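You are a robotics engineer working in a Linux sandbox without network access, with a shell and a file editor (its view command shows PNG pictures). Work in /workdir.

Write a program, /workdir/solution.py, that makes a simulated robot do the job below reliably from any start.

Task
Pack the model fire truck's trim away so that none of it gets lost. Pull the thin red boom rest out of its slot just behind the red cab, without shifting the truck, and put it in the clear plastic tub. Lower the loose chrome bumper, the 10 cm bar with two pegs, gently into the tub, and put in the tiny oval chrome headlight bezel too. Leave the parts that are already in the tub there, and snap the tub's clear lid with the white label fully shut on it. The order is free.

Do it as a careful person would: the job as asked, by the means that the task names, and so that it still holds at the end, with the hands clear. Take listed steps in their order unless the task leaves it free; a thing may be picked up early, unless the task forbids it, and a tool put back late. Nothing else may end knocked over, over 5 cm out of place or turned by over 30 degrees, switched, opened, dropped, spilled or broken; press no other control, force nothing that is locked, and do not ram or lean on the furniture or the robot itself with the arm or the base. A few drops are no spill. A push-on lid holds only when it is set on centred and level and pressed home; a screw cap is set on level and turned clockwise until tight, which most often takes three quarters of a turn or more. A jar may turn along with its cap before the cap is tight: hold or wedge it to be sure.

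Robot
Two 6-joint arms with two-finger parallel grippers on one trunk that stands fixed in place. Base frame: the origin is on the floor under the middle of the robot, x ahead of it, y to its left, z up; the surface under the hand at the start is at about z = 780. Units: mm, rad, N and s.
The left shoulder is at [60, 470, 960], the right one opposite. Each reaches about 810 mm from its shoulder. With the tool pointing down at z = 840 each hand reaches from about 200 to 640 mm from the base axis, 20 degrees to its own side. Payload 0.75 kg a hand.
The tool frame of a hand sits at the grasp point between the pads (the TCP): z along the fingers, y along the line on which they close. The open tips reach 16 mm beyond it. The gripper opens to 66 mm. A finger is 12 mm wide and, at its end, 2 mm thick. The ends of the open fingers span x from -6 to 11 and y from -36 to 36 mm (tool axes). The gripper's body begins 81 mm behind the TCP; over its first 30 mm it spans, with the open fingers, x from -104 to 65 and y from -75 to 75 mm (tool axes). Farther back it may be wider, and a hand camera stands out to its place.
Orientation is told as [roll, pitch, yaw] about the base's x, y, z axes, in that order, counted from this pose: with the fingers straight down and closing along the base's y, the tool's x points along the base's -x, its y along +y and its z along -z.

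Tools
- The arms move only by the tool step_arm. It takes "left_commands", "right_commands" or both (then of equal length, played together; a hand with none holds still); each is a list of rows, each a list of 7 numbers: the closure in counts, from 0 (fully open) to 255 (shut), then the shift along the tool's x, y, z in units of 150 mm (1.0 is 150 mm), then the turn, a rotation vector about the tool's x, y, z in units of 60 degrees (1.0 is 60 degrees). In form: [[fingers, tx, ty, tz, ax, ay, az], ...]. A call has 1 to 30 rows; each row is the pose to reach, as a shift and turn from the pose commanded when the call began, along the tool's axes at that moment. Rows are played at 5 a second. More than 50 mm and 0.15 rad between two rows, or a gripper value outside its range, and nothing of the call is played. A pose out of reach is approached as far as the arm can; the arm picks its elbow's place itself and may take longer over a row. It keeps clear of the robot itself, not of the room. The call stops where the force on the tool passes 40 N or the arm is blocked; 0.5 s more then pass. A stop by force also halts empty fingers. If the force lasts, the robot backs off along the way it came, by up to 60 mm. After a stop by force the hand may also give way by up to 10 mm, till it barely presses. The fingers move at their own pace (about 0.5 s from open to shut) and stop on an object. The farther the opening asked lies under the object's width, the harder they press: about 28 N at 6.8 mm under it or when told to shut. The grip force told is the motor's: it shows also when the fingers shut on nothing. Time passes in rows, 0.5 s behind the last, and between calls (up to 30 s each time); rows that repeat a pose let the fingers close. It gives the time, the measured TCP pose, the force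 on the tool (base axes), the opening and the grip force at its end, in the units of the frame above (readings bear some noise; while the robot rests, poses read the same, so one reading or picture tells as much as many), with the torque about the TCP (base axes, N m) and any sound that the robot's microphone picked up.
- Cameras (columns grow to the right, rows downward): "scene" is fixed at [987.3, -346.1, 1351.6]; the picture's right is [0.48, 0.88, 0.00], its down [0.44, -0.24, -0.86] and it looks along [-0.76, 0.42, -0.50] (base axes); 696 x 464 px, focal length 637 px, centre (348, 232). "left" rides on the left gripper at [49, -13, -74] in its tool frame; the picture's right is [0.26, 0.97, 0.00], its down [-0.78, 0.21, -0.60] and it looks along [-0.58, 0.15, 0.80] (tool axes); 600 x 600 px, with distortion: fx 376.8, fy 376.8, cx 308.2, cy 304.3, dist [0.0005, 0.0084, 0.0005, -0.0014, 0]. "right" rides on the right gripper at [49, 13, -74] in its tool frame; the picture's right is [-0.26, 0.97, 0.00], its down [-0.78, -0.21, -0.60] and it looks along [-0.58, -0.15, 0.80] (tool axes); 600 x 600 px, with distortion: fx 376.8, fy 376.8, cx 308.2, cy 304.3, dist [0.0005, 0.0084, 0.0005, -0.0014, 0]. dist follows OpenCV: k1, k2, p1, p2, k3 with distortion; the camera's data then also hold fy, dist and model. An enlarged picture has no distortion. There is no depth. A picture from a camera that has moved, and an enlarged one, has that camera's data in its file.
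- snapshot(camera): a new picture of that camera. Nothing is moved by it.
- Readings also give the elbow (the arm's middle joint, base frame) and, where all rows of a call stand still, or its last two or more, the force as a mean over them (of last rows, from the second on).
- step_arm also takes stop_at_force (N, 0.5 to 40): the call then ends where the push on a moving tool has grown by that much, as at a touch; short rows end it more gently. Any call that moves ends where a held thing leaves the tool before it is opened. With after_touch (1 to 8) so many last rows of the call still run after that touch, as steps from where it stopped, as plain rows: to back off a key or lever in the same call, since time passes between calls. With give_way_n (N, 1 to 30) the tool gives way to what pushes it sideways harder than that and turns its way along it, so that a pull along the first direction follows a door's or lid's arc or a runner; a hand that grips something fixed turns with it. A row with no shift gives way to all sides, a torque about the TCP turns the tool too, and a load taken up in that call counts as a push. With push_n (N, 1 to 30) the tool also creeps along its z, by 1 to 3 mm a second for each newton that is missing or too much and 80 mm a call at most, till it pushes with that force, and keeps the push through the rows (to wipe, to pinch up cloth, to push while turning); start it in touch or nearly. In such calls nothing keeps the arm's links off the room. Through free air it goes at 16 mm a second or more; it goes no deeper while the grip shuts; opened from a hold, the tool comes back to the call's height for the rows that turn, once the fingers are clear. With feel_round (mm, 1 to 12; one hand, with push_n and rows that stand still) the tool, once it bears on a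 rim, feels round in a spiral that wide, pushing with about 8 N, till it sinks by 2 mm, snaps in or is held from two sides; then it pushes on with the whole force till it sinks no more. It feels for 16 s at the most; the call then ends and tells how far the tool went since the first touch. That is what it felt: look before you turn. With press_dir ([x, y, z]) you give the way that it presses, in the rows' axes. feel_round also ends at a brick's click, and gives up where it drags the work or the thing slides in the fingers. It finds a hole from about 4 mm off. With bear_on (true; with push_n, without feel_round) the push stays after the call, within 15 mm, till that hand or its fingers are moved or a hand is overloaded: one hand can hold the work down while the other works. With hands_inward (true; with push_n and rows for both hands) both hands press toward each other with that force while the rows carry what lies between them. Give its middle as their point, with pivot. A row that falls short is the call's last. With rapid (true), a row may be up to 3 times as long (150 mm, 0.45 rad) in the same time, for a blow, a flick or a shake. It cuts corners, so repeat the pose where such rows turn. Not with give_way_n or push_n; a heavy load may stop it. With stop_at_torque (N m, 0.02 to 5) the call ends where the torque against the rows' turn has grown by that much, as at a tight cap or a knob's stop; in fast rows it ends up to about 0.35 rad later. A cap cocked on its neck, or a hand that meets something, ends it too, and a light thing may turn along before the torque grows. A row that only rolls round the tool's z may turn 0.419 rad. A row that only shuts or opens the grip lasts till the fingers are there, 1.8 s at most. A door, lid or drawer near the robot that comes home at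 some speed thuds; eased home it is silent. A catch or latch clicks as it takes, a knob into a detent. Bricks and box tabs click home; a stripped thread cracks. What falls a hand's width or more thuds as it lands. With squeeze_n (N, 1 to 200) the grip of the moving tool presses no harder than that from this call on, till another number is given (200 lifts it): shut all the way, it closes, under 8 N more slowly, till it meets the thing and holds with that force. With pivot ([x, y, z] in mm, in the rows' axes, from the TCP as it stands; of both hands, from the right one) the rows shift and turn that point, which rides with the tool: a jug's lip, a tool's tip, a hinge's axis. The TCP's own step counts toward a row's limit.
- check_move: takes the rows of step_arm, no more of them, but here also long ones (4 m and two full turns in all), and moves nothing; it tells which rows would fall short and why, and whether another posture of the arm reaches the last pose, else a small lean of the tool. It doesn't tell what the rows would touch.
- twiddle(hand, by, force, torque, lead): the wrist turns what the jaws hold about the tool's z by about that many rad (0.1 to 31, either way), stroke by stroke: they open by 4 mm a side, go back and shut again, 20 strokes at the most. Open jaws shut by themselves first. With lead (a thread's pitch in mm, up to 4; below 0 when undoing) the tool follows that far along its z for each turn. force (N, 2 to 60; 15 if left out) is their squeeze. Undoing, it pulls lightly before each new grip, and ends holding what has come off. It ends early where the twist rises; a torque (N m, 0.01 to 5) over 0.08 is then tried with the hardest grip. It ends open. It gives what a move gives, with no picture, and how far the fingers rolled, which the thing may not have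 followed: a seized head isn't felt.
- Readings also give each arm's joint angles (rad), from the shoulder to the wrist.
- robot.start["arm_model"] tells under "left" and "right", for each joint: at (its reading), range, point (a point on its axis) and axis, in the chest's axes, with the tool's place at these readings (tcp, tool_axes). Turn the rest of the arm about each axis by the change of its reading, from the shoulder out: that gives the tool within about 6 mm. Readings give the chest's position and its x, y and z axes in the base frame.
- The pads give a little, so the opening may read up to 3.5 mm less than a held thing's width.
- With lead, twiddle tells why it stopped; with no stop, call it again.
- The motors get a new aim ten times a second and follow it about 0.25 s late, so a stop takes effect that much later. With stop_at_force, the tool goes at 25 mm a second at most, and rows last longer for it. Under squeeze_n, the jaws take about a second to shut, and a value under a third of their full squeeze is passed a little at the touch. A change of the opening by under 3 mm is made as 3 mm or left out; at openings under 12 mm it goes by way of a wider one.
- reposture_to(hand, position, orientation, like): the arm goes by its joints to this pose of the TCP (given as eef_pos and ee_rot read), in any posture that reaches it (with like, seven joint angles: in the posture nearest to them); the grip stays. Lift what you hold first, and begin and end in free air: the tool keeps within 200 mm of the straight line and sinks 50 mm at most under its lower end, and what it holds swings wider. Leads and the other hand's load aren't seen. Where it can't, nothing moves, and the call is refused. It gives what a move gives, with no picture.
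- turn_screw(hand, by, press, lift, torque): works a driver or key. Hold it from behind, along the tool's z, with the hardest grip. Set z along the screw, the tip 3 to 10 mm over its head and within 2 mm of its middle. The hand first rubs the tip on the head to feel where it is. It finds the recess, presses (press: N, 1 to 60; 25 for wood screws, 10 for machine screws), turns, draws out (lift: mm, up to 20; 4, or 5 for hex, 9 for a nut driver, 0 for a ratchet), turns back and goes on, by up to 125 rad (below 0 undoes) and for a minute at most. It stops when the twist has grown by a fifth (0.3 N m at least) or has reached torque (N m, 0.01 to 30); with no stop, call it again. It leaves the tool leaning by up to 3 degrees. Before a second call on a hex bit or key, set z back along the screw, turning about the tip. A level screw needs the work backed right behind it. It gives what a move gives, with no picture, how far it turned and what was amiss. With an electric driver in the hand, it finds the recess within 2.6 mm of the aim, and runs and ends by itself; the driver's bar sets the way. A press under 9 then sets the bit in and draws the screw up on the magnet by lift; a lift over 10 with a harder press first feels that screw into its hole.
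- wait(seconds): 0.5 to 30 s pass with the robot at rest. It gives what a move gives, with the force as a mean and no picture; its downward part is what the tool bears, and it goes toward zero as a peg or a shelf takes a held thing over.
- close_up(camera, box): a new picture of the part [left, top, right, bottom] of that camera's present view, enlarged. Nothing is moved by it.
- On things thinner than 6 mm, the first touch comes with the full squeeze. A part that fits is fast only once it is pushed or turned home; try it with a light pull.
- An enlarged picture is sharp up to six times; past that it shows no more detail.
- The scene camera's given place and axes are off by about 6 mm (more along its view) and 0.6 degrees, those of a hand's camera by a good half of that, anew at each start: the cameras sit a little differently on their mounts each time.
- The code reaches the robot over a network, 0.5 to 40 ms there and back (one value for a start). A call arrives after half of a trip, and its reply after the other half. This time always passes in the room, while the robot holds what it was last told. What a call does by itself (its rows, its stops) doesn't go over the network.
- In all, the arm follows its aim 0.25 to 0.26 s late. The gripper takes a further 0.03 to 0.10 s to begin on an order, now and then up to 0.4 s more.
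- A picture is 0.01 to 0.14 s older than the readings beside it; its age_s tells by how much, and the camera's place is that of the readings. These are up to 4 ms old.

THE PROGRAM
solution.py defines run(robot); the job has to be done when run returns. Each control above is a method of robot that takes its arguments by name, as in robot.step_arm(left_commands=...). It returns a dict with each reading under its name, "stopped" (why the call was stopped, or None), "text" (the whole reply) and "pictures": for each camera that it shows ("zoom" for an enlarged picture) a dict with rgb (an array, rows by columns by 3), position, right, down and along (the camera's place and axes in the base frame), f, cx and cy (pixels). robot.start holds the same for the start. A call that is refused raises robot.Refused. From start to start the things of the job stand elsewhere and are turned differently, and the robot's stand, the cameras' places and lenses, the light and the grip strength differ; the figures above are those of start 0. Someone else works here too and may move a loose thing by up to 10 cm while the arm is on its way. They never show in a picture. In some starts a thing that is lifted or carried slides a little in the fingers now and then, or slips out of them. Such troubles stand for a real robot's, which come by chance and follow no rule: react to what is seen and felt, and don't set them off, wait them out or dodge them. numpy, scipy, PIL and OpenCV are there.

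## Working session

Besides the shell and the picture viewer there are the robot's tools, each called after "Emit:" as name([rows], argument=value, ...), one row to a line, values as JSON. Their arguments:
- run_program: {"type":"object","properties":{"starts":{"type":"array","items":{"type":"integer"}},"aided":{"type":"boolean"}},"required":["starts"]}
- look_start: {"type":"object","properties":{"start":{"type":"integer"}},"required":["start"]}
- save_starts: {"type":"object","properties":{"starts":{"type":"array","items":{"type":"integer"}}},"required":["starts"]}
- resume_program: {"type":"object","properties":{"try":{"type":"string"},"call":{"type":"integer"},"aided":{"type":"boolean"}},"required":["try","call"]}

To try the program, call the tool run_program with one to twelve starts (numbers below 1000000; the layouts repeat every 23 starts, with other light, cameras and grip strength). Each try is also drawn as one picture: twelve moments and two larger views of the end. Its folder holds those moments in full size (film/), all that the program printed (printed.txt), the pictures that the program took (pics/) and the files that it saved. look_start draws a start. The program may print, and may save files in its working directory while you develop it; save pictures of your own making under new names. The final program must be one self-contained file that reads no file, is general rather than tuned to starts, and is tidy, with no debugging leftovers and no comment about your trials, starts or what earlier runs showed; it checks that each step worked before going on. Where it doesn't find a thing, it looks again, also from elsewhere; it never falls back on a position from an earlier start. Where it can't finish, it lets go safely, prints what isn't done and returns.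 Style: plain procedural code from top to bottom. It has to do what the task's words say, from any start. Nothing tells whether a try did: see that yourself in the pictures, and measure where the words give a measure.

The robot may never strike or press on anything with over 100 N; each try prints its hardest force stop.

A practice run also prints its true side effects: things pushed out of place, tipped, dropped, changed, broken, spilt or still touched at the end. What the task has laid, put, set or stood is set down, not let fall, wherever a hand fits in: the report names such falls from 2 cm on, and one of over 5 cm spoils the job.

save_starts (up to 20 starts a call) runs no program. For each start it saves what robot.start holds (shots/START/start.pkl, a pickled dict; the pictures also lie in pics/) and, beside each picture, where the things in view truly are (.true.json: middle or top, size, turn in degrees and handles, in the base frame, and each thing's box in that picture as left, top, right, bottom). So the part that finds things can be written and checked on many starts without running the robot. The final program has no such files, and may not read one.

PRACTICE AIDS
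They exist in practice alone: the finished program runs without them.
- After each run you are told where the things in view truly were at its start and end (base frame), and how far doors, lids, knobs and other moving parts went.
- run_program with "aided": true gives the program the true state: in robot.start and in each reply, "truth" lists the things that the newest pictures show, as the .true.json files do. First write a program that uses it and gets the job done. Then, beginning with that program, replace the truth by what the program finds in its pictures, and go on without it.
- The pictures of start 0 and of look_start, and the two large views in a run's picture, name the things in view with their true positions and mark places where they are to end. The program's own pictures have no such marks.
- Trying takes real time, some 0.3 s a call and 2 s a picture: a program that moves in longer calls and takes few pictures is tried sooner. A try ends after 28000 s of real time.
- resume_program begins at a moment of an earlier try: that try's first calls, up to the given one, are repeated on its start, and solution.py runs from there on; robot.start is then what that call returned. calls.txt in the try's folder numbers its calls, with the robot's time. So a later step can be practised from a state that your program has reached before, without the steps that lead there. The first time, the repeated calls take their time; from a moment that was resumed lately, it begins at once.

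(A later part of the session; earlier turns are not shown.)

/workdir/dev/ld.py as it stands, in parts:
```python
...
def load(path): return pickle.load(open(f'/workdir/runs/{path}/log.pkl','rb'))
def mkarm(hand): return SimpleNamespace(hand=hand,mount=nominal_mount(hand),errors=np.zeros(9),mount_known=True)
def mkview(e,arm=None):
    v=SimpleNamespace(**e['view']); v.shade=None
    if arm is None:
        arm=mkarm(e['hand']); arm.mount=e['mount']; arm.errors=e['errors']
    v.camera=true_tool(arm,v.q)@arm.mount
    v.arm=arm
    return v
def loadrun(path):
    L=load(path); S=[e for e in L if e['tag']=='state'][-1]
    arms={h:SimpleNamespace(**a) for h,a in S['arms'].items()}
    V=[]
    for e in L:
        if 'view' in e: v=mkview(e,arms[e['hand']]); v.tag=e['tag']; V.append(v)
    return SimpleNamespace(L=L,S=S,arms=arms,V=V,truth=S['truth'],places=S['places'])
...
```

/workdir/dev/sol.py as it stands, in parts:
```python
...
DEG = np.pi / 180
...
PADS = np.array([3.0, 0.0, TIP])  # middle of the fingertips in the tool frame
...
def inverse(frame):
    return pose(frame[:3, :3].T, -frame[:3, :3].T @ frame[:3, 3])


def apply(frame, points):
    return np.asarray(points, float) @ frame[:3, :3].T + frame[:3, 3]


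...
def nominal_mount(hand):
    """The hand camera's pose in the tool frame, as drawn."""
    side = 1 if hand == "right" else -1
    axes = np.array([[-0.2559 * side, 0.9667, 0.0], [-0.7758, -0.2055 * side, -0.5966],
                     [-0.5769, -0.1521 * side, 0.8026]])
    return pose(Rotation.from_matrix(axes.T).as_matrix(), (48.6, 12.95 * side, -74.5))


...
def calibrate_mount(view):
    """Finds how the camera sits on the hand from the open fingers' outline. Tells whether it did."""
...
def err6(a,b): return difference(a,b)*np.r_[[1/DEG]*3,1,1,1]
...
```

```bash
cd /workdir; cat src/40_move.py
```

```text
# ---------------------------------------------------------------- moving

# Friction makes each joint trail its aim by this much, against the way it last went.
FRICTION = np.array([2.0, 19.0, 7.0, 1.2, 3.5, 3.5]) * 1e-3
STIFFNESS = np.array([43.0, 265.0, 227.0, 10.4, 37.0, 10.4]) * 1e3     # N mm per rad
RUN_UP = 34.0
SMALL_TURN = np.array([0.7, 1.5, 2.5, 2.0, 2.0, 3.0]) * 1e-3


def new_arm(robot, hand):
    arm = SimpleNamespace(robot=robot, hand=hand, mount=nominal_mount(hand), mount_known=False,
                          errors=np.zeros(9), way=np.zeros(6), grip=0.0, load=None, snaps=0)
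    take_readings(arm, robot.start)
    arm.aim = forward_kinematics(hand, arm.q)
    return arm


def take_readings(arm, reply):
    turn = Rotation.from_euler("xyz", reply[arm.hand + "_ee_rot"]).as_matrix()
    arm.q = inverse_kinematics(arm.hand, pose(turn @ TOOL_DOWN, reply[arm.hand + "_eef_pos"]))
    arm.opening = float(reply[arm.hand + "_grip_width"])


def tool_now(arm):
    return true_tool(arm, arm.q)


def aim_for(arm, q, way):
    """The aim that holds the joints at q when each has come this way (-1 to 1)."""
    sag = np.array([0.0, 3 - 17 * np.sin(q[1] + ELBOW_OFFSET), 0.0, 0.0, 0.0, 0.0]) * 1e-3
    return forward_kinematics(arm.hand, q + sag + way * FRICTION)


def play(arm, aims):
    """Sends the arm's aim through these poses in one call. Gives the reason for a stop, if any."""
    rows = []
    for aim in aims:
        step = inverse(arm.aim) @ aim
        rows.append([arm.grip, *(step[:3, 3] / 150).tolist(), *(vector_of(step[:3, :3]) / (60 * DEG)).tolist()])
    reply = arm.robot.step_arm(**{arm.hand + "_commands": rows})
    take_readings(arm, reply)
    lines = reply["text"].splitlines()
    arm.snaps += any(line.startswith("heard") and "snap" in line for line in lines)
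    stopped = reply["stopped"] or next((line for line in lines if "out of reach" in line), None)
    arm.aim = aims[-1]
    if stopped:
        arm.way = np.zeros(6)
        arm.aim = aim_for(arm, arm.q, arm.way)
    return stopped


def joint_path(arm, q, goal, step):
    """Joint readings from q along a straight line of the TCP; the wrist rolls the way its range allows."""
    start, last = true_tool(arm, q), joints_for(arm, goal)
    shift = goal[:3, 3] - start[:3, 3]
    count = int(np.ceil(max(np.linalg.norm(shift) / step, np.abs(last - q).max() / (step / 250), 1)))
    path = []
    for share in np.arange(1, count + 1) / count:
        pointing = unit((1 - share) * start[:3, 2] + share * goal[:3, 2])
        across = unit(np.cross((1, 0, 0) if abs(pointing[0]) < 0.8 else (0, 1, 0), pointing))
        between = pose(np.c_[np.cross(across, pointing), across, pointing], start[:3, 3] + share * shift)
        path.append(np.r_[joints_for(arm, between)[:5], q[5] + share * (last[5] - q[5])])
    return path


def follow(arm, path, step, rest):
    """Takes the joints through these readings, leading each by its friction. Gives the reason for a stop, if any."""
    aims = [arm.aim]
    for turn, q in zip(np.diff([arm.q, *path], axis=0), path):
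        arm.way = np.clip(arm.way + turn / SMALL_TURN, -1, 1)
        last = aims[-1]
        change = difference(aim_for(arm, q, arm.way), last)
        pieces = int(max(np.linalg.norm(change[:3]) / 0.14, np.linalg.norm(change[3:]) / min(47, step + 5))) + 1
        aims += [nudged(last, change * k / pieces) for k in range(1, pieces + 1)]
    aims = aims[1:] + aims[-1:] * rest
    for first in range(0, len(aims), 21):
        stopped = play(arm, aims[first:first + 21])
        if stopped:
            return stopped
    return None


def move(arm, *goals, step=35.0, rest=1, free=True):
    """Moves the TCP straight through true poses at `step` mm a row. Gives the reason for a stop, if any.

    A stretched arm that its own friction has stopped goes on. After a move that ends in free air,
    the readings tell anew where the arm's aim lies."""
    path, last_run = [arm.q], np.zeros(6)
    for goal in goals:
        path += joint_path(arm, path[-1], goal, step)
    for turn in np.diff(path, axis=0):
        last_run = np.where(last_run * turn > 0, last_run, 0) + turn
    for _ in range(4):
        stopped = follow(arm, path[1:], step, rest)
        if not (stopped and "force" in stopped and span_of(arm, arm.q) > 580):
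            break
        path = path[np.linalg.norm(np.array(path[:-1]) - arm.q, axis=1).argmin():]
    if free and not stopped:
        lead = inverse_kinematics(arm.hand, arm.aim) - inverse_kinematics(arm.hand, aim_for(arm, arm.q, 0))
        arm.way = np.where(np.abs(last_run) > 4 * SMALL_TURN, arm.way, np.clip(lead / FRICTION, -1, 1))
        arm.aim = aim_for(arm, arm.q, arm.way)
    return stopped


def outward_and_down(arm, goal):
    """A way in on which waist, shoulder and elbow all keep turning, so that none of them sticks."""
    return rot_z(bearing(arm, goal[:3, 3])) @ unit(np.array([0.62, 0.16, -0.77]))


def fingers_off(arm, goal):
    return apply(goal, PADS) - apply(tool_now(arm), PADS)


def nudge(arm, shift, step=5.0, rest=2):
    """Shifts the aim as it stands, which keeps the lag of a move that goes on the same way."""
    count = int(np.linalg.norm(shift) / step) + 1
    return play(arm, [shifted(arm.aim, shift * min(k / count, 1)) for k in range(1, count + rest + 1)])


def arrive(arm, goal, way=None, within=1.2, tries=3, short=0.0):
    """Brings the fingertips to a pose in ever shorter steps. Tells whether they came near enough.

    A surface may hold them up by `short` mm."""
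    way = outward_and_down(arm, goal) if way is None else way
    for _ in range(tries):
        if (move(arm, shifted(goal, -RUN_UP * way), step=25) or move(arm, shifted(goal, -20 * way), step=5, rest=2)
                or any(nudge(arm, share * fingers_off(arm, goal)) for share in (0.45, 0.55, 1.0))):
            return False
        off = fingers_off(arm, goal)
        miss = np.linalg.norm(off + np.clip(-off[2], 0, short) * UP)
        if miss < within:
            break
    return bool(miss < within + 1.5)


def bear_down(arm, q, force, rows=4):
    """Leans the fingertips straight down on what they touch at q, by loading each joint for that force alone."""
    def height(joints):
        return apply(forward_kinematics(arm.hand, joints), PADS)[2]

    levers = np.array([height(q + turn) - height(q) for turn in 1e-4 * np.eye(6)]) / 1e-4
    turns = -force * levers / STIFFNESS
    arm.way = np.clip(turns / (4 * SMALL_TURN), -1, 1)
    start = arm.aim
    change = difference(aim_for(arm, q + turns, arm.way), start)
    return play(arm, [nudged(start, change * min(k / rows, 1)) for k in range(1, rows + 3)])


def set_fingers(arm, opening, rows=4):
    arm.grip = float(np.clip(255 * (1 - opening / FULL_OPENING), 0, 255))
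    play(arm, [arm.aim] * rows)


def travel(arm, goal, height=CRUISING, step=35.0):
    """Goes to a pose by way of this height, unless it is close by. Gives the reason for a stop, if any."""
    now = tool_now(arm)
    far = np.linalg.norm(goal[:2, 3] - now[:2, 3]) > 25 or np.linalg.norm(difference(goal, now)[:3]) > 25 * DEG
    over = [drawn_in(arm, shifted(end, (height - end[2, 3]) * UP))
            for end in (now, goal) if far and end[2, 3] < height - 5]
    return move(arm, *over, goal, step=step, rest=2)


def park(arm):
    """Takes the hand out of the other's way; with something in it, no higher than it has to."""
    height, side = CRUISING - 30 if arm.load else 1020, SHOULDER[arm.hand][1]
    for _ in range(3):
        stopped = travel(arm, pose(TOOL_DOWN, (330, side, height)), min(height, CRUISING))
        if not stopped or "force" in stopped:
            return
        if "other arm" in stopped:
            move(arm, shifted(tool_now(arm), (0, 60 * np.sign(side), 0)))


def snapshot(arm):
    view = view_of(arm, arm.robot.snapshot(camera=arm.hand)["pictures"][arm.hand])
    if not arm.mount_known and arm.opening > FULL_OPENING - 2:
        arm.mount_known = calibrate_mount(view)
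    return view


def box_round(view, point, half):
    """The part of a picture that shows what lies within `half` mm of a point."""
    shape = np.array(view.rgb.shape[1::-1])
    size = np.clip(half * view.focal[0] / apply(inverse(view.camera), point)[2], 50, 0.47 * shape.min())
    middle = np.clip(project(view, point), size, shape - size)
    return [int(round(edge)) for edge in (*(middle - size), *(middle + size))]


def close_up(view, point, half):
    """An enlarged picture of a point's surroundings, by the same hand at the same place."""
    arm = view.arm
    return view_of(arm, arm.robot.close_up(camera=arm.hand, box=box_round(view, point, half))["pictures"]["zoom"])


def from_afar(robot, point, half):
    """An enlarged picture of a point's surroundings by the fixed camera."""
    part = box_round(plain_view(robot.start["pictures"]["scene"]), point, half)
    return plain_view(robot.close_up(camera="scene", box=part)["pictures"]["zoom"])


def tool_at(tip, yaw, lean=0.0, toward=0.0):
    """The tool pose with the fingertips at `tip`, closing across `yaw`, and pointing `lean` off straight down."""
    rotation = rot_z(toward) @ rot_y(-lean) @ rot_z(yaw - toward) @ TOOL_DOWN
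    return pose(rotation, tip - rotation @ PADS)


def tool_looking_at(arm, target, distance, yaw, slant, pixel=(0.0, -0.3)):
    """The tool pose whose camera sees the target from that far, slanted from straight down.

    The target shows at `pixel` (in focal lengths from the centre), clear of the fingers."""
    sight = arm.mount[:3, :3] @ unit(np.array([*pixel, 1.0]))
    rotation = rot_z(yaw) @ rot_y(np.arctan2(-sight[0], sight[2]) - slant) @ TOOL_DOWN
    return pose(rotation, target - rotation @ (arm.mount[:3, 3] + distance * sight))


def bearing(arm, point):
    return np.arctan2(*(point[:2] - SHOULDER[arm.hand][:2])[::-1])


def viewpoint(arm, target, distance, yaw=0.0, slant=15 * DEG, lowest=CRUISING - TIP):
    """A pose within reach, with the whole hand above `lowest`, that shows the target about as wished; or None."""
    wishes = [(abs(turn) / 40 + abs(lean) / 15 + farther / 40, turn * DEG, lean * DEG, farther)
              for turn in range(-180, 180, 20) for lean in (-10, 0, 10, 20, 30) for farther in (0, 25, 50, 90)]
    for _, turn, lean, farther in sorted(wishes):
        tool = tool_looking_at(arm, target, distance + farther, yaw + turn, slant + lean)
        if (tool[0, 3] > NEAREST and tool[2, 2] < -0.75 and reachable(arm, tool, 580)
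                and apply(tool, hand_points(FULL_OPENING))[:, 2].min() > lowest):
            return tool
    return None
```

```bash
cd /workdir; sed -n '130,400p' runs/067_start5000/trace.txt | cut -c1-190 | head -90; sed -n '119,135p' runs/067_start5000/calls.txt
```

```text
 357   646s   press_lid  -> False 
 360   653s       TRUTH parts tub [372.0, 42.0, 805.0] -105.0 0
 360   653s       TRUTH chrome bumper [412.0, 32.0, 794.0] -166.0 0
 360   653s       TRUTH headlight bezel [349.0, 16.0, 783.0] 74.0 0
 360   653s       TRUTH tub lid [372.0, 41.0, 829.0] -105.0 0
 360   653s    see_lid view <370.9 40.2 825.7 y-15.8 t0.2> -> <373.2 37.9 825.6 y-15.8 t0.3> <-0.6 1.7 45.3 y-180.0 t0.3>
 360   653s   lid_on_tub  -> [0.9 1.3 1.3 1.7] 
 368   670s    arrive left <375.0 35.4 845.1 y125.9 t0.0> -> False off [-0.3  0.3 -4.3] F [-13.  18.   4.]
 369   672s   press_lid  -> False 
 372   680s       TRUTH parts tub [373.0, 40.0, 805.0] -105.0 0
 372   680s       TRUTH chrome bumper [414.0, 30.0, 794.0] -165.0 0
 372   680s       TRUTH headlight bezel [350.0, 14.0, 783.0] 74.0 0
 372   680s       TRUTH tub lid [373.0, 39.0, 829.0] -105.0 0
 372   680s    see_lid view <373.2 37.9 825.6 y-15.8 t0.3> -> <374.8 36.0 825.7 y-15.9 t0.3> <-2.6 3.1 45.4 y180.0 t0.3>
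 372   680s   lid_on_tub  -> [1.  1.3 1.4 1.7] 
 380   696s    arrive left <376.5 33.5 845.2 y125.9 t0.0> -> False off [ 1.2  0.5 -4.1] F [-12.  15.   4.]
 381   699s   press_lid  -> False 
 381   699s  snap_shut  -> False 
 384   702s   refit_ring  view lid -> True <375.8 36.5 825.8 y-15.8 t0.6>
 384   702s  find_ring  left lid -> view 
 384   702s   best_pinch  -> (right <3.0 -61.5 18.0 y180.0 t0.0>) 
 393   719s   arrive right <361.7 -24.0 844.5 y164.2 t0.5> -> True off [-0.4 -0.4 -0.1] F [-14. -22.  -1.]
 394   720s   take right lid <375.5 35.8 825.9 y-15.8 t0.5> 7.60 -> True tip [359.1 -22.4 828.7] open 7.7 F [ -9. -16.   1.]
 394   720s  grip_lid  -> right 
 397   726s   carry_lid  right -> True 
 399   731s      TRUTH tub lid [372.0, 47.0, 859.0] -105.0 1
 399   731s   see_lid view <373.1 41.8 854.6 y-15.8 t0.2> -> <373.7 42.8 854.6 y-15.6 t0.9> <0.2 -3.2 74.3 y-179.7 t0.9>
 399   731s   refit_ring  view tub -> True <376.1 36.7 780.2 y164.2 t0.0>
 404   738s   arrive right <361.7 -23.2 849.1 y164.0 t0.3> -> True off [-0.5 -2.2 -0.1] F [-15. -23.  -1.]
 405   738s      TRUTH tub lid [375.0, 43.0, 834.0] -106.0 0
 405   738s   see_lid view <376.7 38.8 830.2 y-16.0 t0.2> -> <376.9 38.4 829.9 y-16.4 t0.3> <-0.3 -1.8 49.7 y179.5 t0.3>
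 408   744s   carry_lid  right -> True 
 410   745s      TRUTH tub lid [373.0, 41.0, 858.0] -105.0 0
 410   745s   see_lid view <375.3 37.4 854.0 y-15.6 t0.3> -> <375.4 36.8 853.9 y-15.8 t0.2> <0.7 0.1 73.6 y-179.9 t0.2>
 410   745s   refit_ring  view tub -> True <376.3 36.6 780.3 y164.2 t0.0>
 415   752s   arrive right <362.0 -22.8 849.1 y164.2 t0.2> -> True off [-0.5 -0.2  0.9] F [-14. -22.  -2.]
 416   752s      TRUTH tub lid [374.0, 41.0, 833.0] -105.0 0
 416   752s   see_lid view <376.7 36.8 829.3 y-15.7 t0.2> -> <376.5 37.3 829.4 y-15.9 t0.2> <-0.1 -0.7 49.2 y179.9 t0.2>
 416   752s   tub there? fit[0.7 0.7] 0.99
 420   758s   let_go right 14.70 -> None tip [358.4 -19.4 857.4] open 14.7 F [-2. -4. -9.]
 420   758s  set_lid_on  right -> True 
 424   769s    see_lid view <376.5 37.3 829.4 y-15.9 t0.2> -> <375.5 38.3 828.2 y-15.7 t1.2> <1.3 -1.4 47.9 y-179.9 t1.2>
 424   769s   lid_on_tub  -> [2.5 4.6 3.2 5.3] 
 432   785s    arrive left <413.2 97.7 839.6 y133.5 t0.0> [-0.5 -0.9  0. ] -> True off [0.3 0.1 0. ] F [-2.  4.  2.]
 433   787s   centre_lid  -> None 
 436   795s       TRUTH parts tub [368.0, 33.0, 805.0] -105.0 0
 436   795s       TRUTH chrome bumper [409.0, 24.0, 794.0] -165.0 0
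 436   795s       TRUTH headlight bezel [345.0, 7.0, 783.0] 75.0 0
 436   795s       TRUTH tub lid [368.0, 33.0, 829.0] -105.0 0
 436   795s    see_lid view <375.5 38.3 828.2 y-15.7 t1.2> -> <369.5 29.8 825.9 y-16.0 t0.3> <4.7 8.4 45.6 y179.8 t0.3>
 436   795s   lid_on_tub  -> [1.2 1.6 1.5 1.9] 
 444   811s    arrive left <371.2 27.3 845.4 y125.1 t0.0> -> False off [-0.1  0.5 -3.9] F [-8.  9.  7.]
 445   813s   press_lid  -> False 
 448   821s    see_lid view <369.5 29.8 825.9 y-16.0 t0.3> -> <370.1 29.4 825.5 y-15.9 t0.2> <4.0 8.6 45.3 y179.9 t0.2>
 448   821s   lid_on_tub  -> [0.9 1.2 1.3 1.6] 
 456   838s    arrive left <371.8 26.9 845.0 y125.1 t0.0> -> False off [-0.5  0.8 -4.3] F [-13.  18.   7.]
 457   840s   press_lid  -> False 
 460   848s       TRUTH parts tub [371.0, 30.0, 805.0] -105.0 0
 460   848s       TRUTH chrome bumper [411.0, 20.0, 794.0] -165.0 0
 460   848s       TRUTH headlight bezel [347.0, 4.0, 783.0] 75.0 0
 460   848s       TRUTH tub lid [371.0, 30.0, 829.0] -105.0 0
 460   848s    see_lid view <370.1 29.4 825.5 y-15.9 t0.2> -> <372.5 26.4 825.7 y-16.0 t0.3> <0.9 10.8 45.4 y179.8 t0.3>
 460   848s   lid_on_tub  -> [1.  1.4 1.4 1.8] 
 468   864s    arrive left <374.2 24.0 845.2 y125.2 t0.0> -> False off [ 0.4 -0.  -4.1] F [-13.  17.   5.]
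 469   866s   press_lid  -> False 
 469   866s  snap_shut  -> False 
 472   870s      TRUTH chrome bumper [413.0, 19.0, 794.0] -165.0 0
 472   870s      TRUTH tub lid [373.0, 29.0, 829.0] -105.0 0
 472   870s   refit_ring  view lid -> True <374.7 26.3 826.3 y-16.0 t0.6>
 472   870s  find_ring  left lid -> view 
 472   870s   best_pinch  -> (right <3.0 -61.5 18.0 y180.0 t0.0>) 
 481   886s   arrive right <360.5 -34.5 844.5 y164.0 t0.5> -> True off [ 0.8  0.3 -0.5] F [ -7. -11.   2.]
 482   888s   take right lid <374.5 25.3 826.0 y-16.0 t0.5> 7.60 -> True tip [356.7 -33.5 828.8] open 7.7 F [-13. -18.   0.]
 482   888s  grip_lid  -> right 
 485   895s   carry_lid  right -> True 
 487   899s      TRUTH chrome bumper [411.0, 20.0, 794.0] -165.0 0
 487   899s      TRUTH tub lid [374.0, 41.0, 857.0] -105.0 1
 487   899s   see_lid view <376.4 37.3 853.4 y-15.8 t0.4> -> <376.2 36.7 853.5 y-15.4 t1.0> <0.1 -0.1 73.3 y-179.6 t1.0>
 487   899s   refit_ring  view tub -> True <372.2 25.0 780.2 y164.1 t0.0>
 489   902s   carry_lid  right -> True 
 491   903s      TRUTH tub lid [371.0, 29.0, 855.0] -105.0 0
 491   903s   see_lid view <372.6 24.7 852.2 y-15.7 t0.2> -> <373.1 24.4 851.8 y-15.7 t0.1> <-1.0 0.4 71.6 y-179.8 t0.1>
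 491   903s   refit_ring  view tub -> True <372.4 24.7 780.5 y164.1 t0.0>
 496   910s   arrive right <357.0 -34.0 849.4 y164.3 t0.2> -> True off [ 1.2  1.2 -0. ] F [-11. -19.   0.]
 497   910s      TRUTH tub lid [368.0, 29.0, 834.0] -105.0 0
 497   910s   see_lid view <370.6 23.7 830.3 y-15.3 t0.2> -> <370.5 24.7 830.8 y-15.5 t0.4> <1.9 0.5 50.3 y-179.6 t0.4>
 500   916s   carry_lid  right -> True 
 502   917s      TRUTH tub lid [370.0, 30.0, 860.0] -105.0 0
 502   917s   see_lid view <372.0 25.2 855.5 y-15.8 t0.2> -> <371.6 25.9 855.9 y-15.5 t0.1> <1.1 -0.9 75.4 y-179.6 t0.1>
 502   917s   refit_ring  view tub -> True <372.3 24.9 780.3 y164.1 t0.0>
119 270.1 s close_up
120 271.9 s step_arm
121 273.0 s step_arm
122 274.5 s step_arm
123 275.8 s step_arm
124 277.1 s step_arm
125 278.4 s step_arm
126 279.8 s step_arm
127 281.7 s step_arm
128 283.2 s step_arm
129 284.5 s step_arm
130 285.8 s step_arm
131 287.1 s step_arm
132 289.1 s step_arm
133 290.2 s step_arm
134 291.9 s step_arm
135 293.8 s step_arm
```

```bash
cd /workdir; cat dev/ld.py; cat dev/pics.py; cat src/20_view.py | sed -n 1,130p
```

```text
from sol import *
import glob,time
np.set_printoptions(precision=2,suppress=True,linewidth=200)
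def load(path): return pickle.load(open(f'/workdir/runs/{path}/log.pkl','rb'))
def mkarm(hand): return SimpleNamespace(hand=hand,mount=nominal_mount(hand),errors=np.zeros(9),mount_known=True)
def mkview(e,arm=None):
    v=SimpleNamespace(**e['view']); v.shade=None
    if arm is None:
        arm=mkarm(e['hand']); arm.mount=e['mount']; arm.errors=e['errors']
    v.camera=true_tool(arm,v.q)@arm.mount
    v.arm=arm
    return v
def loadrun(path):
    L=load(path); S=[e for e in L if e['tag']=='state'][-1]
    arms={h:SimpleNamespace(**a) for h,a in S['arms'].items()}
    V=[]
    for e in L:
        if 'view' in e: v=mkview(e,arms[e['hand']]); v.tag=e['tag']; V.append(v)
    return SimpleNamespace(L=L,S=S,arms=arms,V=V,truth=S['truth'],places=S['places'])
def save(name,im): cv2.imwrite(name,np.nan_to_num(im)[...,::-1].clip(0,255).astype(np.uint8) if im.ndim==3 else im)
def tile(ims,cols,size=None):
    if size: ims=[cv2.resize(np.nan_to_num(i),(size,int(size*i.shape[0]/i.shape[1])),interpolation=cv2.INTER_AREA) for i in ims]
    ims=[np.dstack([i]*3) if i.ndim==2 else i for i in ims]
    h=max(i.shape[0] for i in ims); w=max(i.shape[1] for i in ims)
    ims=[np.pad(np.nan_to_num(i),((0,h-i.shape[0]),(0,w-i.shape[1]),(0,0))) for i in ims]
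    while len(ims)%cols: ims.append(ims[0]*0)
    return np.vstack([np.hstack(ims[i:i+cols]) for i in range(0,len(ims),cols)])
def dots(im,px,col=(255,0,0),r=1):
    for p in np.asarray(px).reshape(-1,2): cv2.circle(im,(int(round(p[0])),int(round(p[1]))),r,col,-1)
def text(im,s,at=(4,16),col=(255,255,0),sc=.5): cv2.putText(im,s,at,0,sc,col,1,cv2.LINE_AA)
def ray(v,px):
    d=np.r_[(np.array(px,float)-v.centre)/v.focal,1]; return v.camera[:3,3],unit(v.camera[:3,:3]@d)
def tri(obs):
    A=np.zeros((3,3)); b=np.zeros(3)
    for v,px in obs:
        o,d=ray(v,px); M=np.eye(3)-np.outer(d,d); A+=M; b+=M@o
    p=np.linalg.solve(A,b); return p,np.array([np.linalg.norm(np.cross(p-ray(v,px)[0],ray(v,px)[1])) for v,px in obs])
from ld import *
import json,re,os
def picture(f):
    j=json.load(open(f[:-4]+'.json')); j['rgb']=cv2.imread(f)[...,::-1].copy(); return j
def loadpics(run):
    cache=f'/workdir/dev/cache_{run}.pkl'
    fs=sorted(glob.glob(f'/workdir/runs/{run}/pics/*.png'))
    fs=[f for f in fs if re.search(r'_(left|right)\.png',f) and '/000_' not in f]
    if os.path.exists(cache): arms,places=pickle.load(open(cache,'rb'))
    else:
        arms={h:SimpleNamespace(hand=h,mount=nominal_mount(h),errors=np.zeros(9),mount_known=False,opening=FULL_OPENING) for h in SHOULDER}
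        w=SimpleNamespace(arms=arms,places={},sightings=[])
        for f in fs[:16]:
            arm=arms['left' if 'left' in f else 'right']; v=view_of(arm,picture(f))
            if not arm.mount_known: arm.mount_known=calibrate_mount(v)
            o,d=ray(v,v.centre+(0,-.3*377)); t=o+d*(TABLE-o[2])/d[2]
            note_rings(w,v,t,(210,260))
        print(run,'settled',settle_errors(w)); places=w.places
        pickle.dump((arms,places),open(cache,'wb'))
    V={}
    for f in fs[16:]:
        v=view_of(arms['left' if 'left' in f else 'right'],picture(f)); V[os.path.basename(f)[:-4]]=v
    return V,dict(places)
def b(x): return '<%.0f %.0f %.0f y%.0f t%.1f>'%(*x[:3,3],yaw_of(x)/DEG,tilt_of(x)/DEG)
def draw(v,poses,cols=((255,0,0),(0,255,0),(0,0,255),(255,255,0),(0,255,255),(255,0,255))):
    im=v.rgb.copy()
    for p,c in zip(poses,cols): dots(im,project(v,apply(p,outline(LID_CREST,80)[0])),c,1); dots(im,project(v,apply(p,along_polygon(LABEL,1,50)[0])),c,1)
    return im


# ---------------------------------------------------------------- pictures

def nominal_mount(hand):
    """The hand camera's pose in the tool frame, as drawn."""
    side = 1 if hand == "right" else -1
    axes = np.array([[-0.2559 * side, 0.9667, 0.0], [-0.7758, -0.2055 * side, -0.5966],
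                     [-0.5769, -0.1521 * side, 0.8026]])
    return pose(Rotation.from_matrix(axes.T).as_matrix(), (48.6, 12.95 * side, -74.5))


def plain_view(picture):
    """A picture with its lens and the camera's place as told."""
    axes = Rotation.from_matrix(np.array([picture["right"], picture["down"], picture["along"]]).T)
    dist = picture.get("dist")
    return SimpleNamespace(rgb=np.ascontiguousarray(picture["rgb"]), shade=np.array(picture["rgb"], np.float32),
                           focal=np.array([picture["f"], picture.get("fy") or picture["f"]]),
                           centre=np.array([picture["cx"], picture["cy"]]),
                           dist=np.zeros(5) if dist is None else np.asarray(dist, float),
                           camera=pose(axes.as_matrix(), picture["position"]))


def view_of(arm, picture):
    """A hand's picture, with the joint readings behind it and the fingers' opening."""
    view = plain_view(picture)
    view.arm, view.opening, view.shade = arm, arm.opening, None
    view.q = inverse_kinematics(arm.hand, view.camera @ inverse(nominal_mount(arm.hand)))
    return renewed(view)


def renewed(view):
    """The view with its camera's place worked out from what is now known of the arm."""
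    view.camera = true_tool(view.arm, view.q) @ view.arm.mount
    return view


def to_pixels(view, points):
    """Pixels of points given in the camera's own frame."""
    depth = np.maximum(points[..., 2], 1.0)
    x, y = np.clip(points[..., 0] / depth, -1.5, 1.5), np.clip(points[..., 1] / depth, -1.5, 1.5)
    k1, k2, p1, p2, k3 = view.dist
    r2 = x * x + y * y
    gain = 1 + r2 * (k1 + r2 * (k2 + r2 * k3))
    bent = np.stack([x * gain + 2 * p1 * x * y + p2 * (r2 + 2 * x * x),
                     y * gain + p1 * (r2 + 2 * y * y) + 2 * p2 * x * y], -1)
    return bent * view.focal + view.centre


def project(view, points):
    return to_pixels(view, apply(inverse(view.camera), points))


def sample(image, pixels):
    """The image's values at these pixels (an array of rows by columns by 2); NaN outside it."""
    return cv2.remap(image, pixels.astype(np.float32), None, cv2.INTER_LINEAR,
                     borderMode=cv2.BORDER_CONSTANT, borderValue=(np.nan,) * 4)


def clear_of_fingers(view):
    """The picture as floats, with NaN where the hand's own fingers are."""
    if view.shade is None:
        hidden = np.zeros(view.rgb.shape[:2], np.uint8)
        for side in (1, -1):
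            for piece in (FINGER_HULL[:8], FINGER_HULL[4:]):
                corners = (piece + (0, view.opening / 2, 0)) * (1, side, 1)
                pixels = to_pixels(view, apply(inverse(view.arm.mount), corners))
                cv2.fillConvexPoly(hidden, cv2.convexHull(pixels.astype(np.int32)), 1)
        hidden = cv2.dilate(hidden, np.ones((7, 7), np.uint8)) > 0
        view.shade = np.where(hidden[..., None], np.nan, view.rgb).astype(np.float32)
    return view.shade


def plan_grid(frame, half, step):
    """A grid of points in a frame's x-y plane: columns run along its x, rows along its y."""
    x, y = np.meshgrid(np.arange(-half[0], half[0] + step / 2, step), np.arange(-half[1], half[1] + step / 2, step))
    return apply(frame, np.stack([x, y, np.zeros_like(x)], -1))


def plan_picture(view, grid):
    """What the picture shows at the grid's points, smoothed so that a coarse grid misses no line."""
    step = np.linalg.norm(grid[0, 1] - grid[0, 0])
    nearest = np.linalg.norm(grid[::8, ::8] - view.camera[:3, 3], axis=-1).min()
    blur = 0.4 * step * view.focal[0] / nearest
    image = clear_of_fingers(view)
    return sample(cv2.GaussianBlur(image, (0, 0), blur) if blur > 0.6 else image, project(view, grid))


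def across_line(view, frame, points, tangents):
    """Pixels of a line's points (given in frame) and the unit normals to the line's picture."""
    to_camera = inverse(view.camera) @ frame
    pixels = to_pixels(view, apply(to_camera, points))
    along = unit(to_pixels(view, apply(to_camera, points + 0.1 * tangents)) - pixels + 1e-12)
    return pixels, along[:, ::-1] * (1, -1)


def find_across(image, pixels, normals, reach, order, width=1.0):
    """Seeks a rising edge (order 1) or a bright line (order 2) along each normal.

    Gives the pixels found and their strengths, 0 where there is none within reach."""
    margin = int(8 * width + 4)
    offsets = np.arange(-round(2 * reach) - margin, round(2 * reach) + margin + 1) / 2
    lines = pixels[:, None] + offsets[:, None] * normals[:, None]
    along = (normals[:, ::-1] * (1, -1))[:, None]
    profile = np.mean([sample(image, lines + k * along) for k in (-2, -1, 0, 1, 2)], 0)
    seen = np.isfinite(profile[:, margin // 2:-(margin // 2)]).all(1)
    profile = np.nan_to_num(profile - np.nan_to_num(profile[:, [len(offsets) // 2]]))
    response = ndimage.gaussian_filter1d(profile, 2 * width, axis=1, order=order)[:, margin:-margin]
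    response *= (2 * width) ** order * (1 if order == 1 else -1)
    best = response.argmax(1)
    inner = np.clip(best, 1, response.shape[1] - 2)
    before, peak, after = (response[np.arange(len(best)), inner + k] for k in (-1, 0, 1))
    fine = np.clip(0.5 * (before - after) / np.minimum(before - 2 * peak + after, -1e-9), -1, 1)
    found = pixels + (offsets[margin + inner] + fine / 2)[:, None] * normals
    return found, np.where(seen & (best == inner), np.maximum(peak, 0), 0.0), seen


def settle_pose(frame, misfit, prior, scale, rounds=4):
    """Robust Gauss-Newton fit of a pose; gives the pose and the misfit's information matrix."""
    steps = np.diag([1e-4] * 3 + [1e-2] * 3)
    for _ in range(rounds):
        errors, pulls = misfit(frame), prior(frame)
        trials = [nudged(frame, step) for step in steps]
        slopes = np.stack([misfit(t) - errors for t in trials], 1) / steps.diagonal()
        springs = np.stack([prior(t) - pulls for t in trials], 1) / steps.diagonal()
        weights = 1 / (scale ** 2 + errors ** 2) / 4
        information = slopes.T @ (slopes * weights[:, None])
        frame = nudged(frame, -np.linalg.solve(information + springs.T @ springs,
                                               slopes.T @ (weights * errors) + springs.T @ pulls))
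    return frame, information
```

```bash
cd /workdir/dev; cat > mnt.py <<'E'
from ld import *
import sys
def fit(e):
    arm=mkarm(e['hand']); v=mkview(e,arm)
    ok=calibrate_mount(v)
    return ok,arm.mount,v
def tipdir(m,hand):
    # where the true pads lie as judged with the nominal mount
    return apply(inverse(m),PADS)-apply(inverse(nominal_mount(hand)),PADS)
if __name__=='__main__':
  for run in sys.argv[1:]:
    R=loadrun(run)
    for hand in('left','right'):
        print(run,hand,'final',err6(R.arms[hand].mount,nominal_mount(hand)),'errors',R.arms[hand].errors[:6]/DEG,R.arms[hand].errors[6:])
        k=0
        for e in R.L:
            if 'view' in e and e['hand']==hand and e['view']['opening']>64 and e['view']['rgb'].shape[0]==600 and e['view']['dist'].any():
                ok,m,v=fit(e); print('   ',e['n'],e['tag'],ok,err6(m,nominal_mount(hand)),'open %.1f'%v.opening,tipdir(m,hand)); k+=1
                if k>13: break
E
python3 mnt.py 067_start5000
```

```text
067_start5000 left final [ 0.12  0.77  0.04  2.24  1.9  -7.  ] errors [-0.05 -1.02  0.93 -0.89 -2.05 -0.95] [-0.09  1.42  0.69]
    0 survey True [ 0.04  0.05 -0.08  3.43  1.65 -6.38] open 66.0 [-2.5  -1.38  6.86]
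    1 survey True [ 0.08  0.04 -0.07  3.5   1.71 -6.56] open 66.0 [-2.5  -1.45  7.04]
    2 survey True [ 0.02 -0.02 -0.08  3.51  1.63 -6.15] open 66.0 [-2.51 -1.32  6.71]
    6 calibrate True [ 0.1   0.07 -0.13  3.4   1.65 -6.53] open 66.0 [-2.45 -1.42  6.98]
    7 calibrate True [ 0.06  0.08 -0.07  3.4   1.67 -6.49] open 66.0 [-2.48 -1.41  6.94]
    8 calibrate True [ 0.07  0.1  -0.07  3.38  1.69 -6.44] open 66.0 [-2.49 -1.36  6.9 ]
    9 calibrate True [ 0.05  0.06 -0.13  3.45  1.6  -6.48] open 66.0 [-2.48 -1.38  6.97]
    10 calibrate True [ 0.06  0.09 -0.12  3.35  1.63 -6.4 ] open 66.0 [-2.47 -1.36  6.85]
    16 calibrate True [ 0.07 -0.   -0.11  3.5   1.64 -6.35] open 66.0 [-2.46 -1.38  6.87]
    17 calibrate True [ 0.1   0.12 -0.03  3.38  1.81 -6.52] open 66.0 [-2.54 -1.37  6.95]
    18 calibrate True [ 0.08  0.1  -0.09  3.36  1.71 -6.38] open 66.0 [-2.51 -1.33  6.84]
    19 calibrate True [ 0.04  0.06 -0.1   3.45  1.6  -6.39] open 66.0 [-2.47 -1.34  6.89]
    20 calibrate True [ 0.05  0.12 -0.09  3.31  1.66 -6.35] open 66.0 [-2.49 -1.32  6.79]
    26 find_truck True [ 0.04  0.09 -0.2   3.43  1.5  -6.41] open 66.0 [-2.47 -1.3   6.92]
067_start5000 right final [-0.07 -0.11  0.01 -2.61  0.51  2.71] errors [-0.56 -0.59  0.46  0.77  0.14  3.12] [ 0.09 -1.42 -1.75]
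    3 survey True [-0.17 -0.13 -0.07 -2.57  0.29  2.69] open 66.0 [-1.3  -0.46 -3.63]
    4 survey True [-0.23 -0.12 -0.08 -2.58  0.2   2.64] open 66.0 [-1.31 -0.48 -3.6 ]
    5 survey True [-0.22 -0.13 -0.09 -2.58  0.2   2.77] open 66.0 [-1.3  -0.42 -3.7 ]
    11 calibrate True [-0.23 -0.08 -0.15 -2.59  0.1   2.53] open 66.0 [-1.26 -0.51 -3.52]
    12 calibrate True [-0.12 -0.1  -0.07 -2.58  0.39  2.64] open 66.0 [-1.3  -0.46 -3.57]
    13 calibrate True [-0.21 -0.08 -0.12 -2.61  0.19  2.54] open 66.0 [-1.29 -0.51 -3.53]
    14 calibrate True [-0.18 -0.05 -0.12 -2.65  0.21  2.55] open 66.0 [-1.26 -0.5  -3.56]
    15 calibrate True [-0.25 -0.13 -0.14 -2.55  0.1   2.57] open 66.0 [-1.27 -0.52 -3.55]
    21 calibrate True [-0.23 -0.11 -0.12 -2.56  0.14  2.5 ] open 66.0 [-1.27 -0.54 -3.48]
    22 calibrate True [-0.2  -0.1  -0.11 -2.58  0.2   2.5 ] open 66.0 [-1.28 -0.53 -3.49]
    23 calibrate True [-0.23 -0.1  -0.12 -2.58  0.15  2.51] open 66.0 [-1.29 -0.54 -3.5 ]
    24 calibrate True [-0.14 -0.09 -0.08 -2.59  0.33  2.51] open 66.0 [-1.3  -0.53 -3.48]
    25 calibrate True [-0.22 -0.1  -0.16 -2.56  0.11  2.53] open 66.0 [-1.25 -0.53 -3.51]
    60 survey True [-0.19 -0.14 -0.09 -2.53  0.25  2.63] open 66.0 [-1.3  -0.49 -3.57]
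```

```bash
cd /workdir/dev; cat > mnt2.py <<'E'
from ld import *
import re,os
rows=[]
for d in sorted(glob.glob('/workdir/runs/*/trace.txt')):
    run=d.split('/')[-2]
    if int(run[:3])<36: continue
    T=open(d).read()
    if 'calibrate  -> True' not in T: continue
    try: L=load(run)
    except Exception as e: continue
    S=[e for e in L if e['tag']=='state'][-1]
    a=S['arms']['left']; m=err6(a['mount'],nominal_mount('left'))
    g=lambda p:[float(x) for x in re.findall(p,T)]
    tb=g(r'take left bumper .*tip \[ *\S+ +\S+ +(\S+?) *\]'); tz=g(r'take left bezel .*tip \[ *\S+ +\S+ +(\S+?) *\]')
    sl=g(r'arrive left <[^>]*t47.0>.*off \[ *\S+ +\S+ +(\S+?) *\]')
    pr=g(r'arrive left <\S+ \S+ 84\d\.\d [^>]*> -> \w+ off \[ *\S+ +\S+ +(\S+?) *\]')
    print(run,np.round(m,1),np.round(a['errors'][:6]/DEG,1),np.round(a['errors'][6:],1),tb[:1],tz[:1],sl[:1],pr[:1],flush=True)
E
timeout 550 python3 mnt2.py > mnt2.txt; wc -l mnt2.txt; sort -t_ -k2,2 -u -s mnt2.txt | awk '{k=$1; sub(/.*start/,"",k); if(!(k in s)){s[k]=1; print}}' | sed 's/  */ /g' | cut -c1-150
```

```text
79 mnt2.txt
061_start0 [ 0.5 0.2 -0.3 1.9 0.5 -1.8] [ 1. -0.1 0.2 -1.7 1.9 0.5] [ 0.5 -1. -0.4] [780.7] [779.4] [1.0] []
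061_start1 [-0.3 0.5 -0.1 1.7 -2. -0.5] [ 2.1 -0.1 0.2 -3.5 1.3 -1.9] [ 0.4 -0.1 -0.7] [780.6] [779.3] [1.2] []
063_start10 [ 0.3 -0.4 -0.4 -0.6 3.4 0.4] [ 1. 0. -0.1 -2.1 0.2 2.8] [ 0.3 0.6 -0.2] [] [] [] []
043_start1003 [-0.1 -0.3 -0.4 1.5 -0.2 -1.4] [ 0.5 0.1 0.5 0.1 -1.4 0.2] [-0.2 0.9 0.3] [781.9] [778.9] [-0.7] []
036_start1011 [-0.3 -0.4 0.2 -1.1 1.1 4.2] [ 0.8 -0.2 0.3 0.1 1.1 2.9] [ 0.2 1.1 -1. ] [783.4] [779.1] [-0.3] [-0.1]
037_start1012 [-0.3 0.2 0.2 4.8 -2.6 -1.7] [ 1. -0.2 0.3 -1.8 1.9 0.2] [ 0.5 -1. -0.6] [782.9] [779.6] [-0.2] []
037_start1013 [-0.3 -0.3 -0.4 -1. -1.6 2.6] [ 2. -0.1 0.2 -3.5 1.3 -1.9] [ 0.5 -0.1 -1.2] [782.2] [778.9] [1.8] []
037_start1014 [-0.1 0.2 -0. -4.9 -1.1 4.7] [-1.3 0.4 -0.3 3.6 -0.2 -1.1] [-0.1 -1.5 0.1] [782.2] [779.6] [0.9] []
037_start1015 [-0.1 0.4 0.2 1.6 1.6 -2.8] [-1.2 0.4 -0.2 3.5 1.8 0.2] [-0.2 -1.4 -0.2] [781.9] [780.6] [-0.9] []
037_start1016 [-0.2 0.4 -0.3 -1.1 3.4 1.1] [-0.7 0.4 -0.2 1. -1.2 -2.9] [-0. -1.8 -0.6] [782.2] [779.2] [-0.7] []
037_start1017 [ 0.3 0.3 0. 0.9 1. -4.1] [ 1. -0.3 0.1 -2.7 0.2 1.4] [ 0.2 1.9 -0.1] [782.2] [781.0] [-0.4] []
063_start11 [-0. 0.4 0. 3.8 1.5 -1.3] [-0.7 -0.1 0.2 1.4 0.5 -1.2] [-0.1 -0.5 -0.4] [] [] [] [0.6]
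063_start12 [ 0.1 -0.2 -0.3 3.9 3.3 -3. ] [ 0.3 -0. -0.3 -1.4 0.3 0.4] [ 0.1 0.3 -1. ] [] [] [] [0.5]
063_start13 [-0.4 0. 0.2 -2.3 1.8 1.2] [ 0.1 0. 0.3 -0.6 -2.2 2.9] [0. 0.4 0.1] [] [] [] [-0.2]
065_start14 [-0.2 0.2 -0.1 1.5 -0.6 1.3] [ 0.5 0.1 0.6 0. -1.5 0.2] [-0.2 1.3 0.6] [] [] [] [-0.1]
065_start15 [ 0.1 -0. -0.4 -4.3 5.8 8.4] [-0.4 0.4 0. 2.4 0.6 3.3] [-0.1 -0.8 -0.1] [] [] [] [0.2]
065_start16 [-0.3 -0.3 -0.1 -3. 3.8 0.3] [ 0.9 -0. -0. -1.1 0.1 -1.5] [ 0.3 -0.4 -1.2] [] [] [] [-0.3]
065_start17 [-0.4 -0.1 -0.3 0.9 -0.8 -0.3] [ 1. -0.2 0.3 -2.3 0.5 -0.8] [ 0.1 0.6 -1. ] [] [] [] [0.6]
065_start18 [ 0. 0.2 -0.1 -4.3 -0.7 2.5] [ 1.2 -0.3 0.3 -2.6 0.4 1.2] [ 0. 2.2 -1.4] [] [] [] [0.2]
065_start19 [ 0.1 -0.2 -0.1 1.9 -2.9 -2.7] [-2. 0.3 -0.5 1.1 -2.1 0.6] [-0.6 1.4 -0.9] [] [] [] [0.3]
062_start2 [ 0.3 -0.1 -0.3 1.3 -2.5 -1.7] [-1.3 0.2 0.1 3.6 -0.3 -1.1] [-0.1 -1.9 -0.2] [780.7] [779.4] [] []
065_start20 [ 0. 0.5 -0.2 -4.3 2.3 4.2] [ 0.2 0.2 0.2 1.4 2.1 -2.6] [ 0.3 -0.3 -0.2] [] [] [] [0.3]
038_start2000 [ 0.1 0. 0. -2.1 -0.5 5.9] [ 0.9 -0.2 0.4 0.1 1.1 2.9] [ 0.2 0.7 -0.1] [783.1] [] [] []
038_start2001 [ 0. 0.3 0.1 1.1 -1.2 -1.2] [ 1. 0. 0.1 -1.8 1.9 0.4] [ 0.5 -1.2 -0. ] [782.6] [] [] []
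038_start2002 [-0.1 -0. -0.1 -0.8 1.3 -5.3] [ 2. 0.1 -0. -3.4 1.4 -1.9] [ 0.4 0.1 -0.1] [781.7] [] [] []
038_start2003 [ 0.4 0.1 -0.1 -1.2 -1. 7.4] [-1.4 0.3 -0.1 3.7 -0.2 -1.2] [-0.1 -1.5 0.2] [782.5] [] [] []
038_start2004 [-0.1 0.1 -0.1 -5.5 0.7 5.4] [-1.2 0.3 -0.1 3.6 1.8 0.2] [-0.2 -1.5 -1. ] [782.6] [] [] []
038_start2005 [ 0. -0.1 -0.1 -1.9 -0.1 3.1] [-0.6 0.4 -0.2 0.9 -1.2 -2.9] [-0. -1.8 -0.8] [782.6] [] [] []
038_start2006 [ 0.3 -0.1 -0.3 -3.9 2.1 7.6] [ 0.9 -0.3 0.2 -2.8 0.2 1.3] [ 0.2 1.5 -1.4] [782.2] [] [] []
038_start2007 [-0.2 -0.4 0.2 1.6 -1.7 -5.4] [ 1.2 -0. -0.1 -2. 0.3 -2. ] [ 0.5 -0.2 -1. ] [782.1] [] [] []
065_start21 [-0.1 -0. 0.1 3.5 0.6 0.7] [-0.8 -0.1 -0.2 0.7 -1.9 -1.1] [-0.3 0. -0.5] [] [] [] [-0.5]
061_start3 [-0.4 -0.1 0.1 2.9 -0.4 -4.8] [-1.2 0.4 -0.4 3.6 1.9 0.2] [-0.2 -1.3 -1.4] [780.0] [780.5] [0.4] []
043_start3000 [ 0.1 -0.4 0.1 -1.3 -1.7 5.1] [ 1. -0.1 0. -2.1 0.1 2.5] [ 0.3 0.4 -0.2] [] [] [] []
039_start3001 [ 0.3 0.1 0. -0.6 1. -3. ] [-0.7 -0. 0.2 1.5 0.4 -1.2] [-0.1 -1. 0.1] [782.6] [779.8] [1.0] [-1.0]
039_start3002 [-0.3 0.1 0.3 -1.8 -0.5 4. ] [ 0.3 0.1 -0.3 -1.2 0.3 0.4] [ 0.1 -0.3 -0.7] [782.3] [779.6] [1.0] [-0.5]
039_start3003 [-0.2 0.2 -0.3 -5.4 2.5 8.2] [ 0.1 -0.1 0.4 -0.6 -2.1 2.8] [ 0. 0.3 -0.3] [782.0] [779.3] [0.5] [0.3]
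039_start3004 [-0.2 0.2 0.1 -0.7 4.4 5.3] [ 0.3 0.2 0.4 0.1 -1.5 0.3] [-0.2 1.8 1. ] [782.2] [779.1] [0.2] [0.4]
045_start3005 [-0.5 -0.3 -0.1 -6. 3.2 3.9] [-0.3 0.5 -0.2 2.4 0.7 3.3] [-0.1 -1. -0. ] [778.7] [] [] []
039_start3006 [-0.1 -0.1 -0.3 -2.9 1.5 2.8] [ 0.8 0. 0. -1.2 0.1 -1.6] [ 0.3 -0.3 -0.4] [782.9] [779.3] [0.6] [0.2]
039_start3007 [-0.5 -0.3 0.2 5. -0.9 -5.4] [ 1. -0.3 0.4 -2.4 0.5 -0.7] [ 0.1 0.9 -1. ] [782.5] [779.5] [0.4] [-0.1]
039_start3008 [ 0.2 0.1 0.1 -0.4 -2.3 0.4] [ 1.3 -0.3 0.3 -2.6 0.4 1.4] [ 0. 2.3 -0.4] [782.9] [779.7] [0.9] [-0.1]
039_start3009 [ 0. 0.1 -0.1 5. 0.8 -2.4] [-2. 0.5 -0.7 1.1 -2. 0.7] [-0.5 1.7 -0.2] [782.4] [780.4] [0.7] [0.2]
039_start3010 [ 0.1 0.5 -0.1 0.5 -1.1 -0.7] [ 0.3 0.2 0.2 1.4 2.1 -2.5] [ 0.3 -0.6 0.1] [782.1] [779.1] [-0.2] [0.1]
039_start3011 [-0.2 0.1 -0.1 -1.3 -0.2 0.6] [-0.8 -0. -0.4 0.8 -1.8 -1.2] [-0.3 0.3 -0.8] [782.5] [780.6] [-0.0] [-0.8]
046_start3012 [ 0.2 -0.1 0.1 3.4 -1.1 0.9] [ 0.8 -0.2 0.3 0.2 1.1 3.1] [ 0.1 0.6 -0.5] [780.5] [779.4] [0.6] [0.1]
046_start3013 [-0.1 0.2 0.2 -0.4 -3.2 -2.4] [ 1. -0. 0.1 -1.7 1.9 0.3] [ 0.5 -0.9 -0.7] [780.0] [779.1] [0.8] [-0.4]
046_start3014 [-0.2 -0.1 0.2 -2.4 -0.5 -0.6] [ 2. 0.1 -0.1 -3.5 1.4 -1.8] [ 0.4 0.3 -0.3] [778.5] [779.6] [-0.5] [-1.0]
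046_start3015 [ 0.1 0.2 -0.2 -4.1 -0.6 6.6] [-1.4 0.3 -0.2 3.6 -0.3 -1.1] [-0.1 -1.3 0. ] [779.4] [779.6] [-0.2] [0.1]
046_start3016 [ 0.2 -0.2 -0.1 -0.4 -0.8 1.9] [-1.2 0.3 0. 3.6 1.8 0.1] [-0.2 -1.8 -0.4] [779.3] [780.0] [0.3] [-0.0]
046_start3017 [-0.2 0.1 0. -5.1 1.1 -0.2] [-0.7 0.4 -0.2 1. -1.2 -3. ] [-0. -2. -0.5] [778.9] [779.2] [0.7] [-0.0]
046_start3018 [ 0.2 -0. -0.3 -3.6 0.6 -0.2] [ 0.9 -0.2 0.1 -2.9 0.3 1.1] [ 0.2 2.1 -0.2] [779.9] [781.1] [-0.1] [-0.1]
046_start3019 [ 0.2 -0.3 -0.1 -1.8 -1.6 5.9] [ 1.2 0. -0.1 -2. 0.3 -2. ] [ 0.5 -0.5 -1.4] [778.6] [779.1] [-0.0] [-0.7]
046_start3020 [ 0.2 0.4 -0. 3.6 -3.2 -3.5] [-0.6 0.3 -0.6 2. 0.6 -2.9] [-0.2 -0.1 -1. ] [780.1] [780.2] [-0.3] [-0.6]
046_start3021 [ 0.2 0. 0.2 2.1 -1.2 -1.8] [-0. 0.2 -0.3 -0.3 -2.6 1.2] [-0. -0.5 -0.1] [780.0] [779.4] [-0.8] [0.3]
046_start3022 [-0.1 0.3 -0.1 0.7 0.6 -0.4] [-0. -0.1 0.4 -0.7 -1.7 -0.8] [-0.1 0.5 0.3] [779.4] [779.7] [0.5] [-0.5]
061_start4 [ 0.3 0. -0.3 -4.3 0.6 5.5] [-0.6 0.3 -0.1 1. -1.2 -3. ] [-0. -1.8 -0.6] [780.1] [779.0] [0.1] []
060_start4018 [ 0. 0.1 -0.3 -7.7 0.8 3.6] [ 0.8 0. 0. -1.2 0.1 -1.5] [ 0.3 -0.2 -0.6] [780.7] [779.4] [-0.6] [-2.1]
061_start5 [-0.2 -0.2 0.1 0.5 -2.1 0.6] [ 1. -0.3 0.1 -2.8 0.2 1.1] [ 0.2 1.7 -0.9] [779.8] [780.6] [-0.4] []
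067_start5000 [ 0.1 0.8 0. 2.2 1.9 -7. ] [-0.1 -1. 0.9 -0.9 -2. -0.9] [-0.1 1.4 0.7] [783.6] [784.5] [-5.6] [-4.0]
062_start6 [-0.1 0.1 -0.2 4.4 0. -3.5] [ 1.2 0.1 -0.1 -2. 0.3 -2.2] [ 0.4 -0.2 -1. ] [781.5] [779.5] [] []
063_start7 [ 0.2 0.2 -0.2 -1.2 1.8 1.8] [-0.7 0.4 -0.7 2. 0.6 -3. ] [-0.2 0.3 -1.1] [] [] [] [-0.2]
063_start8 [-0. -0.2 -0.3 -0.1 2.6 2.2] [-0.1 0.1 -0.3 -0.3 -2.6 1.1] [-0. -0.6 -0.6] [] [] [] [-0.6]
063_start9 [-0.2 -0.4 -0. -0.3 -0. -0.7] [-0. -0.1 0.3 -0.6 -1.6 -0.8] [-0.1 0.2 -0.2] [] [] [] [0.3]
```

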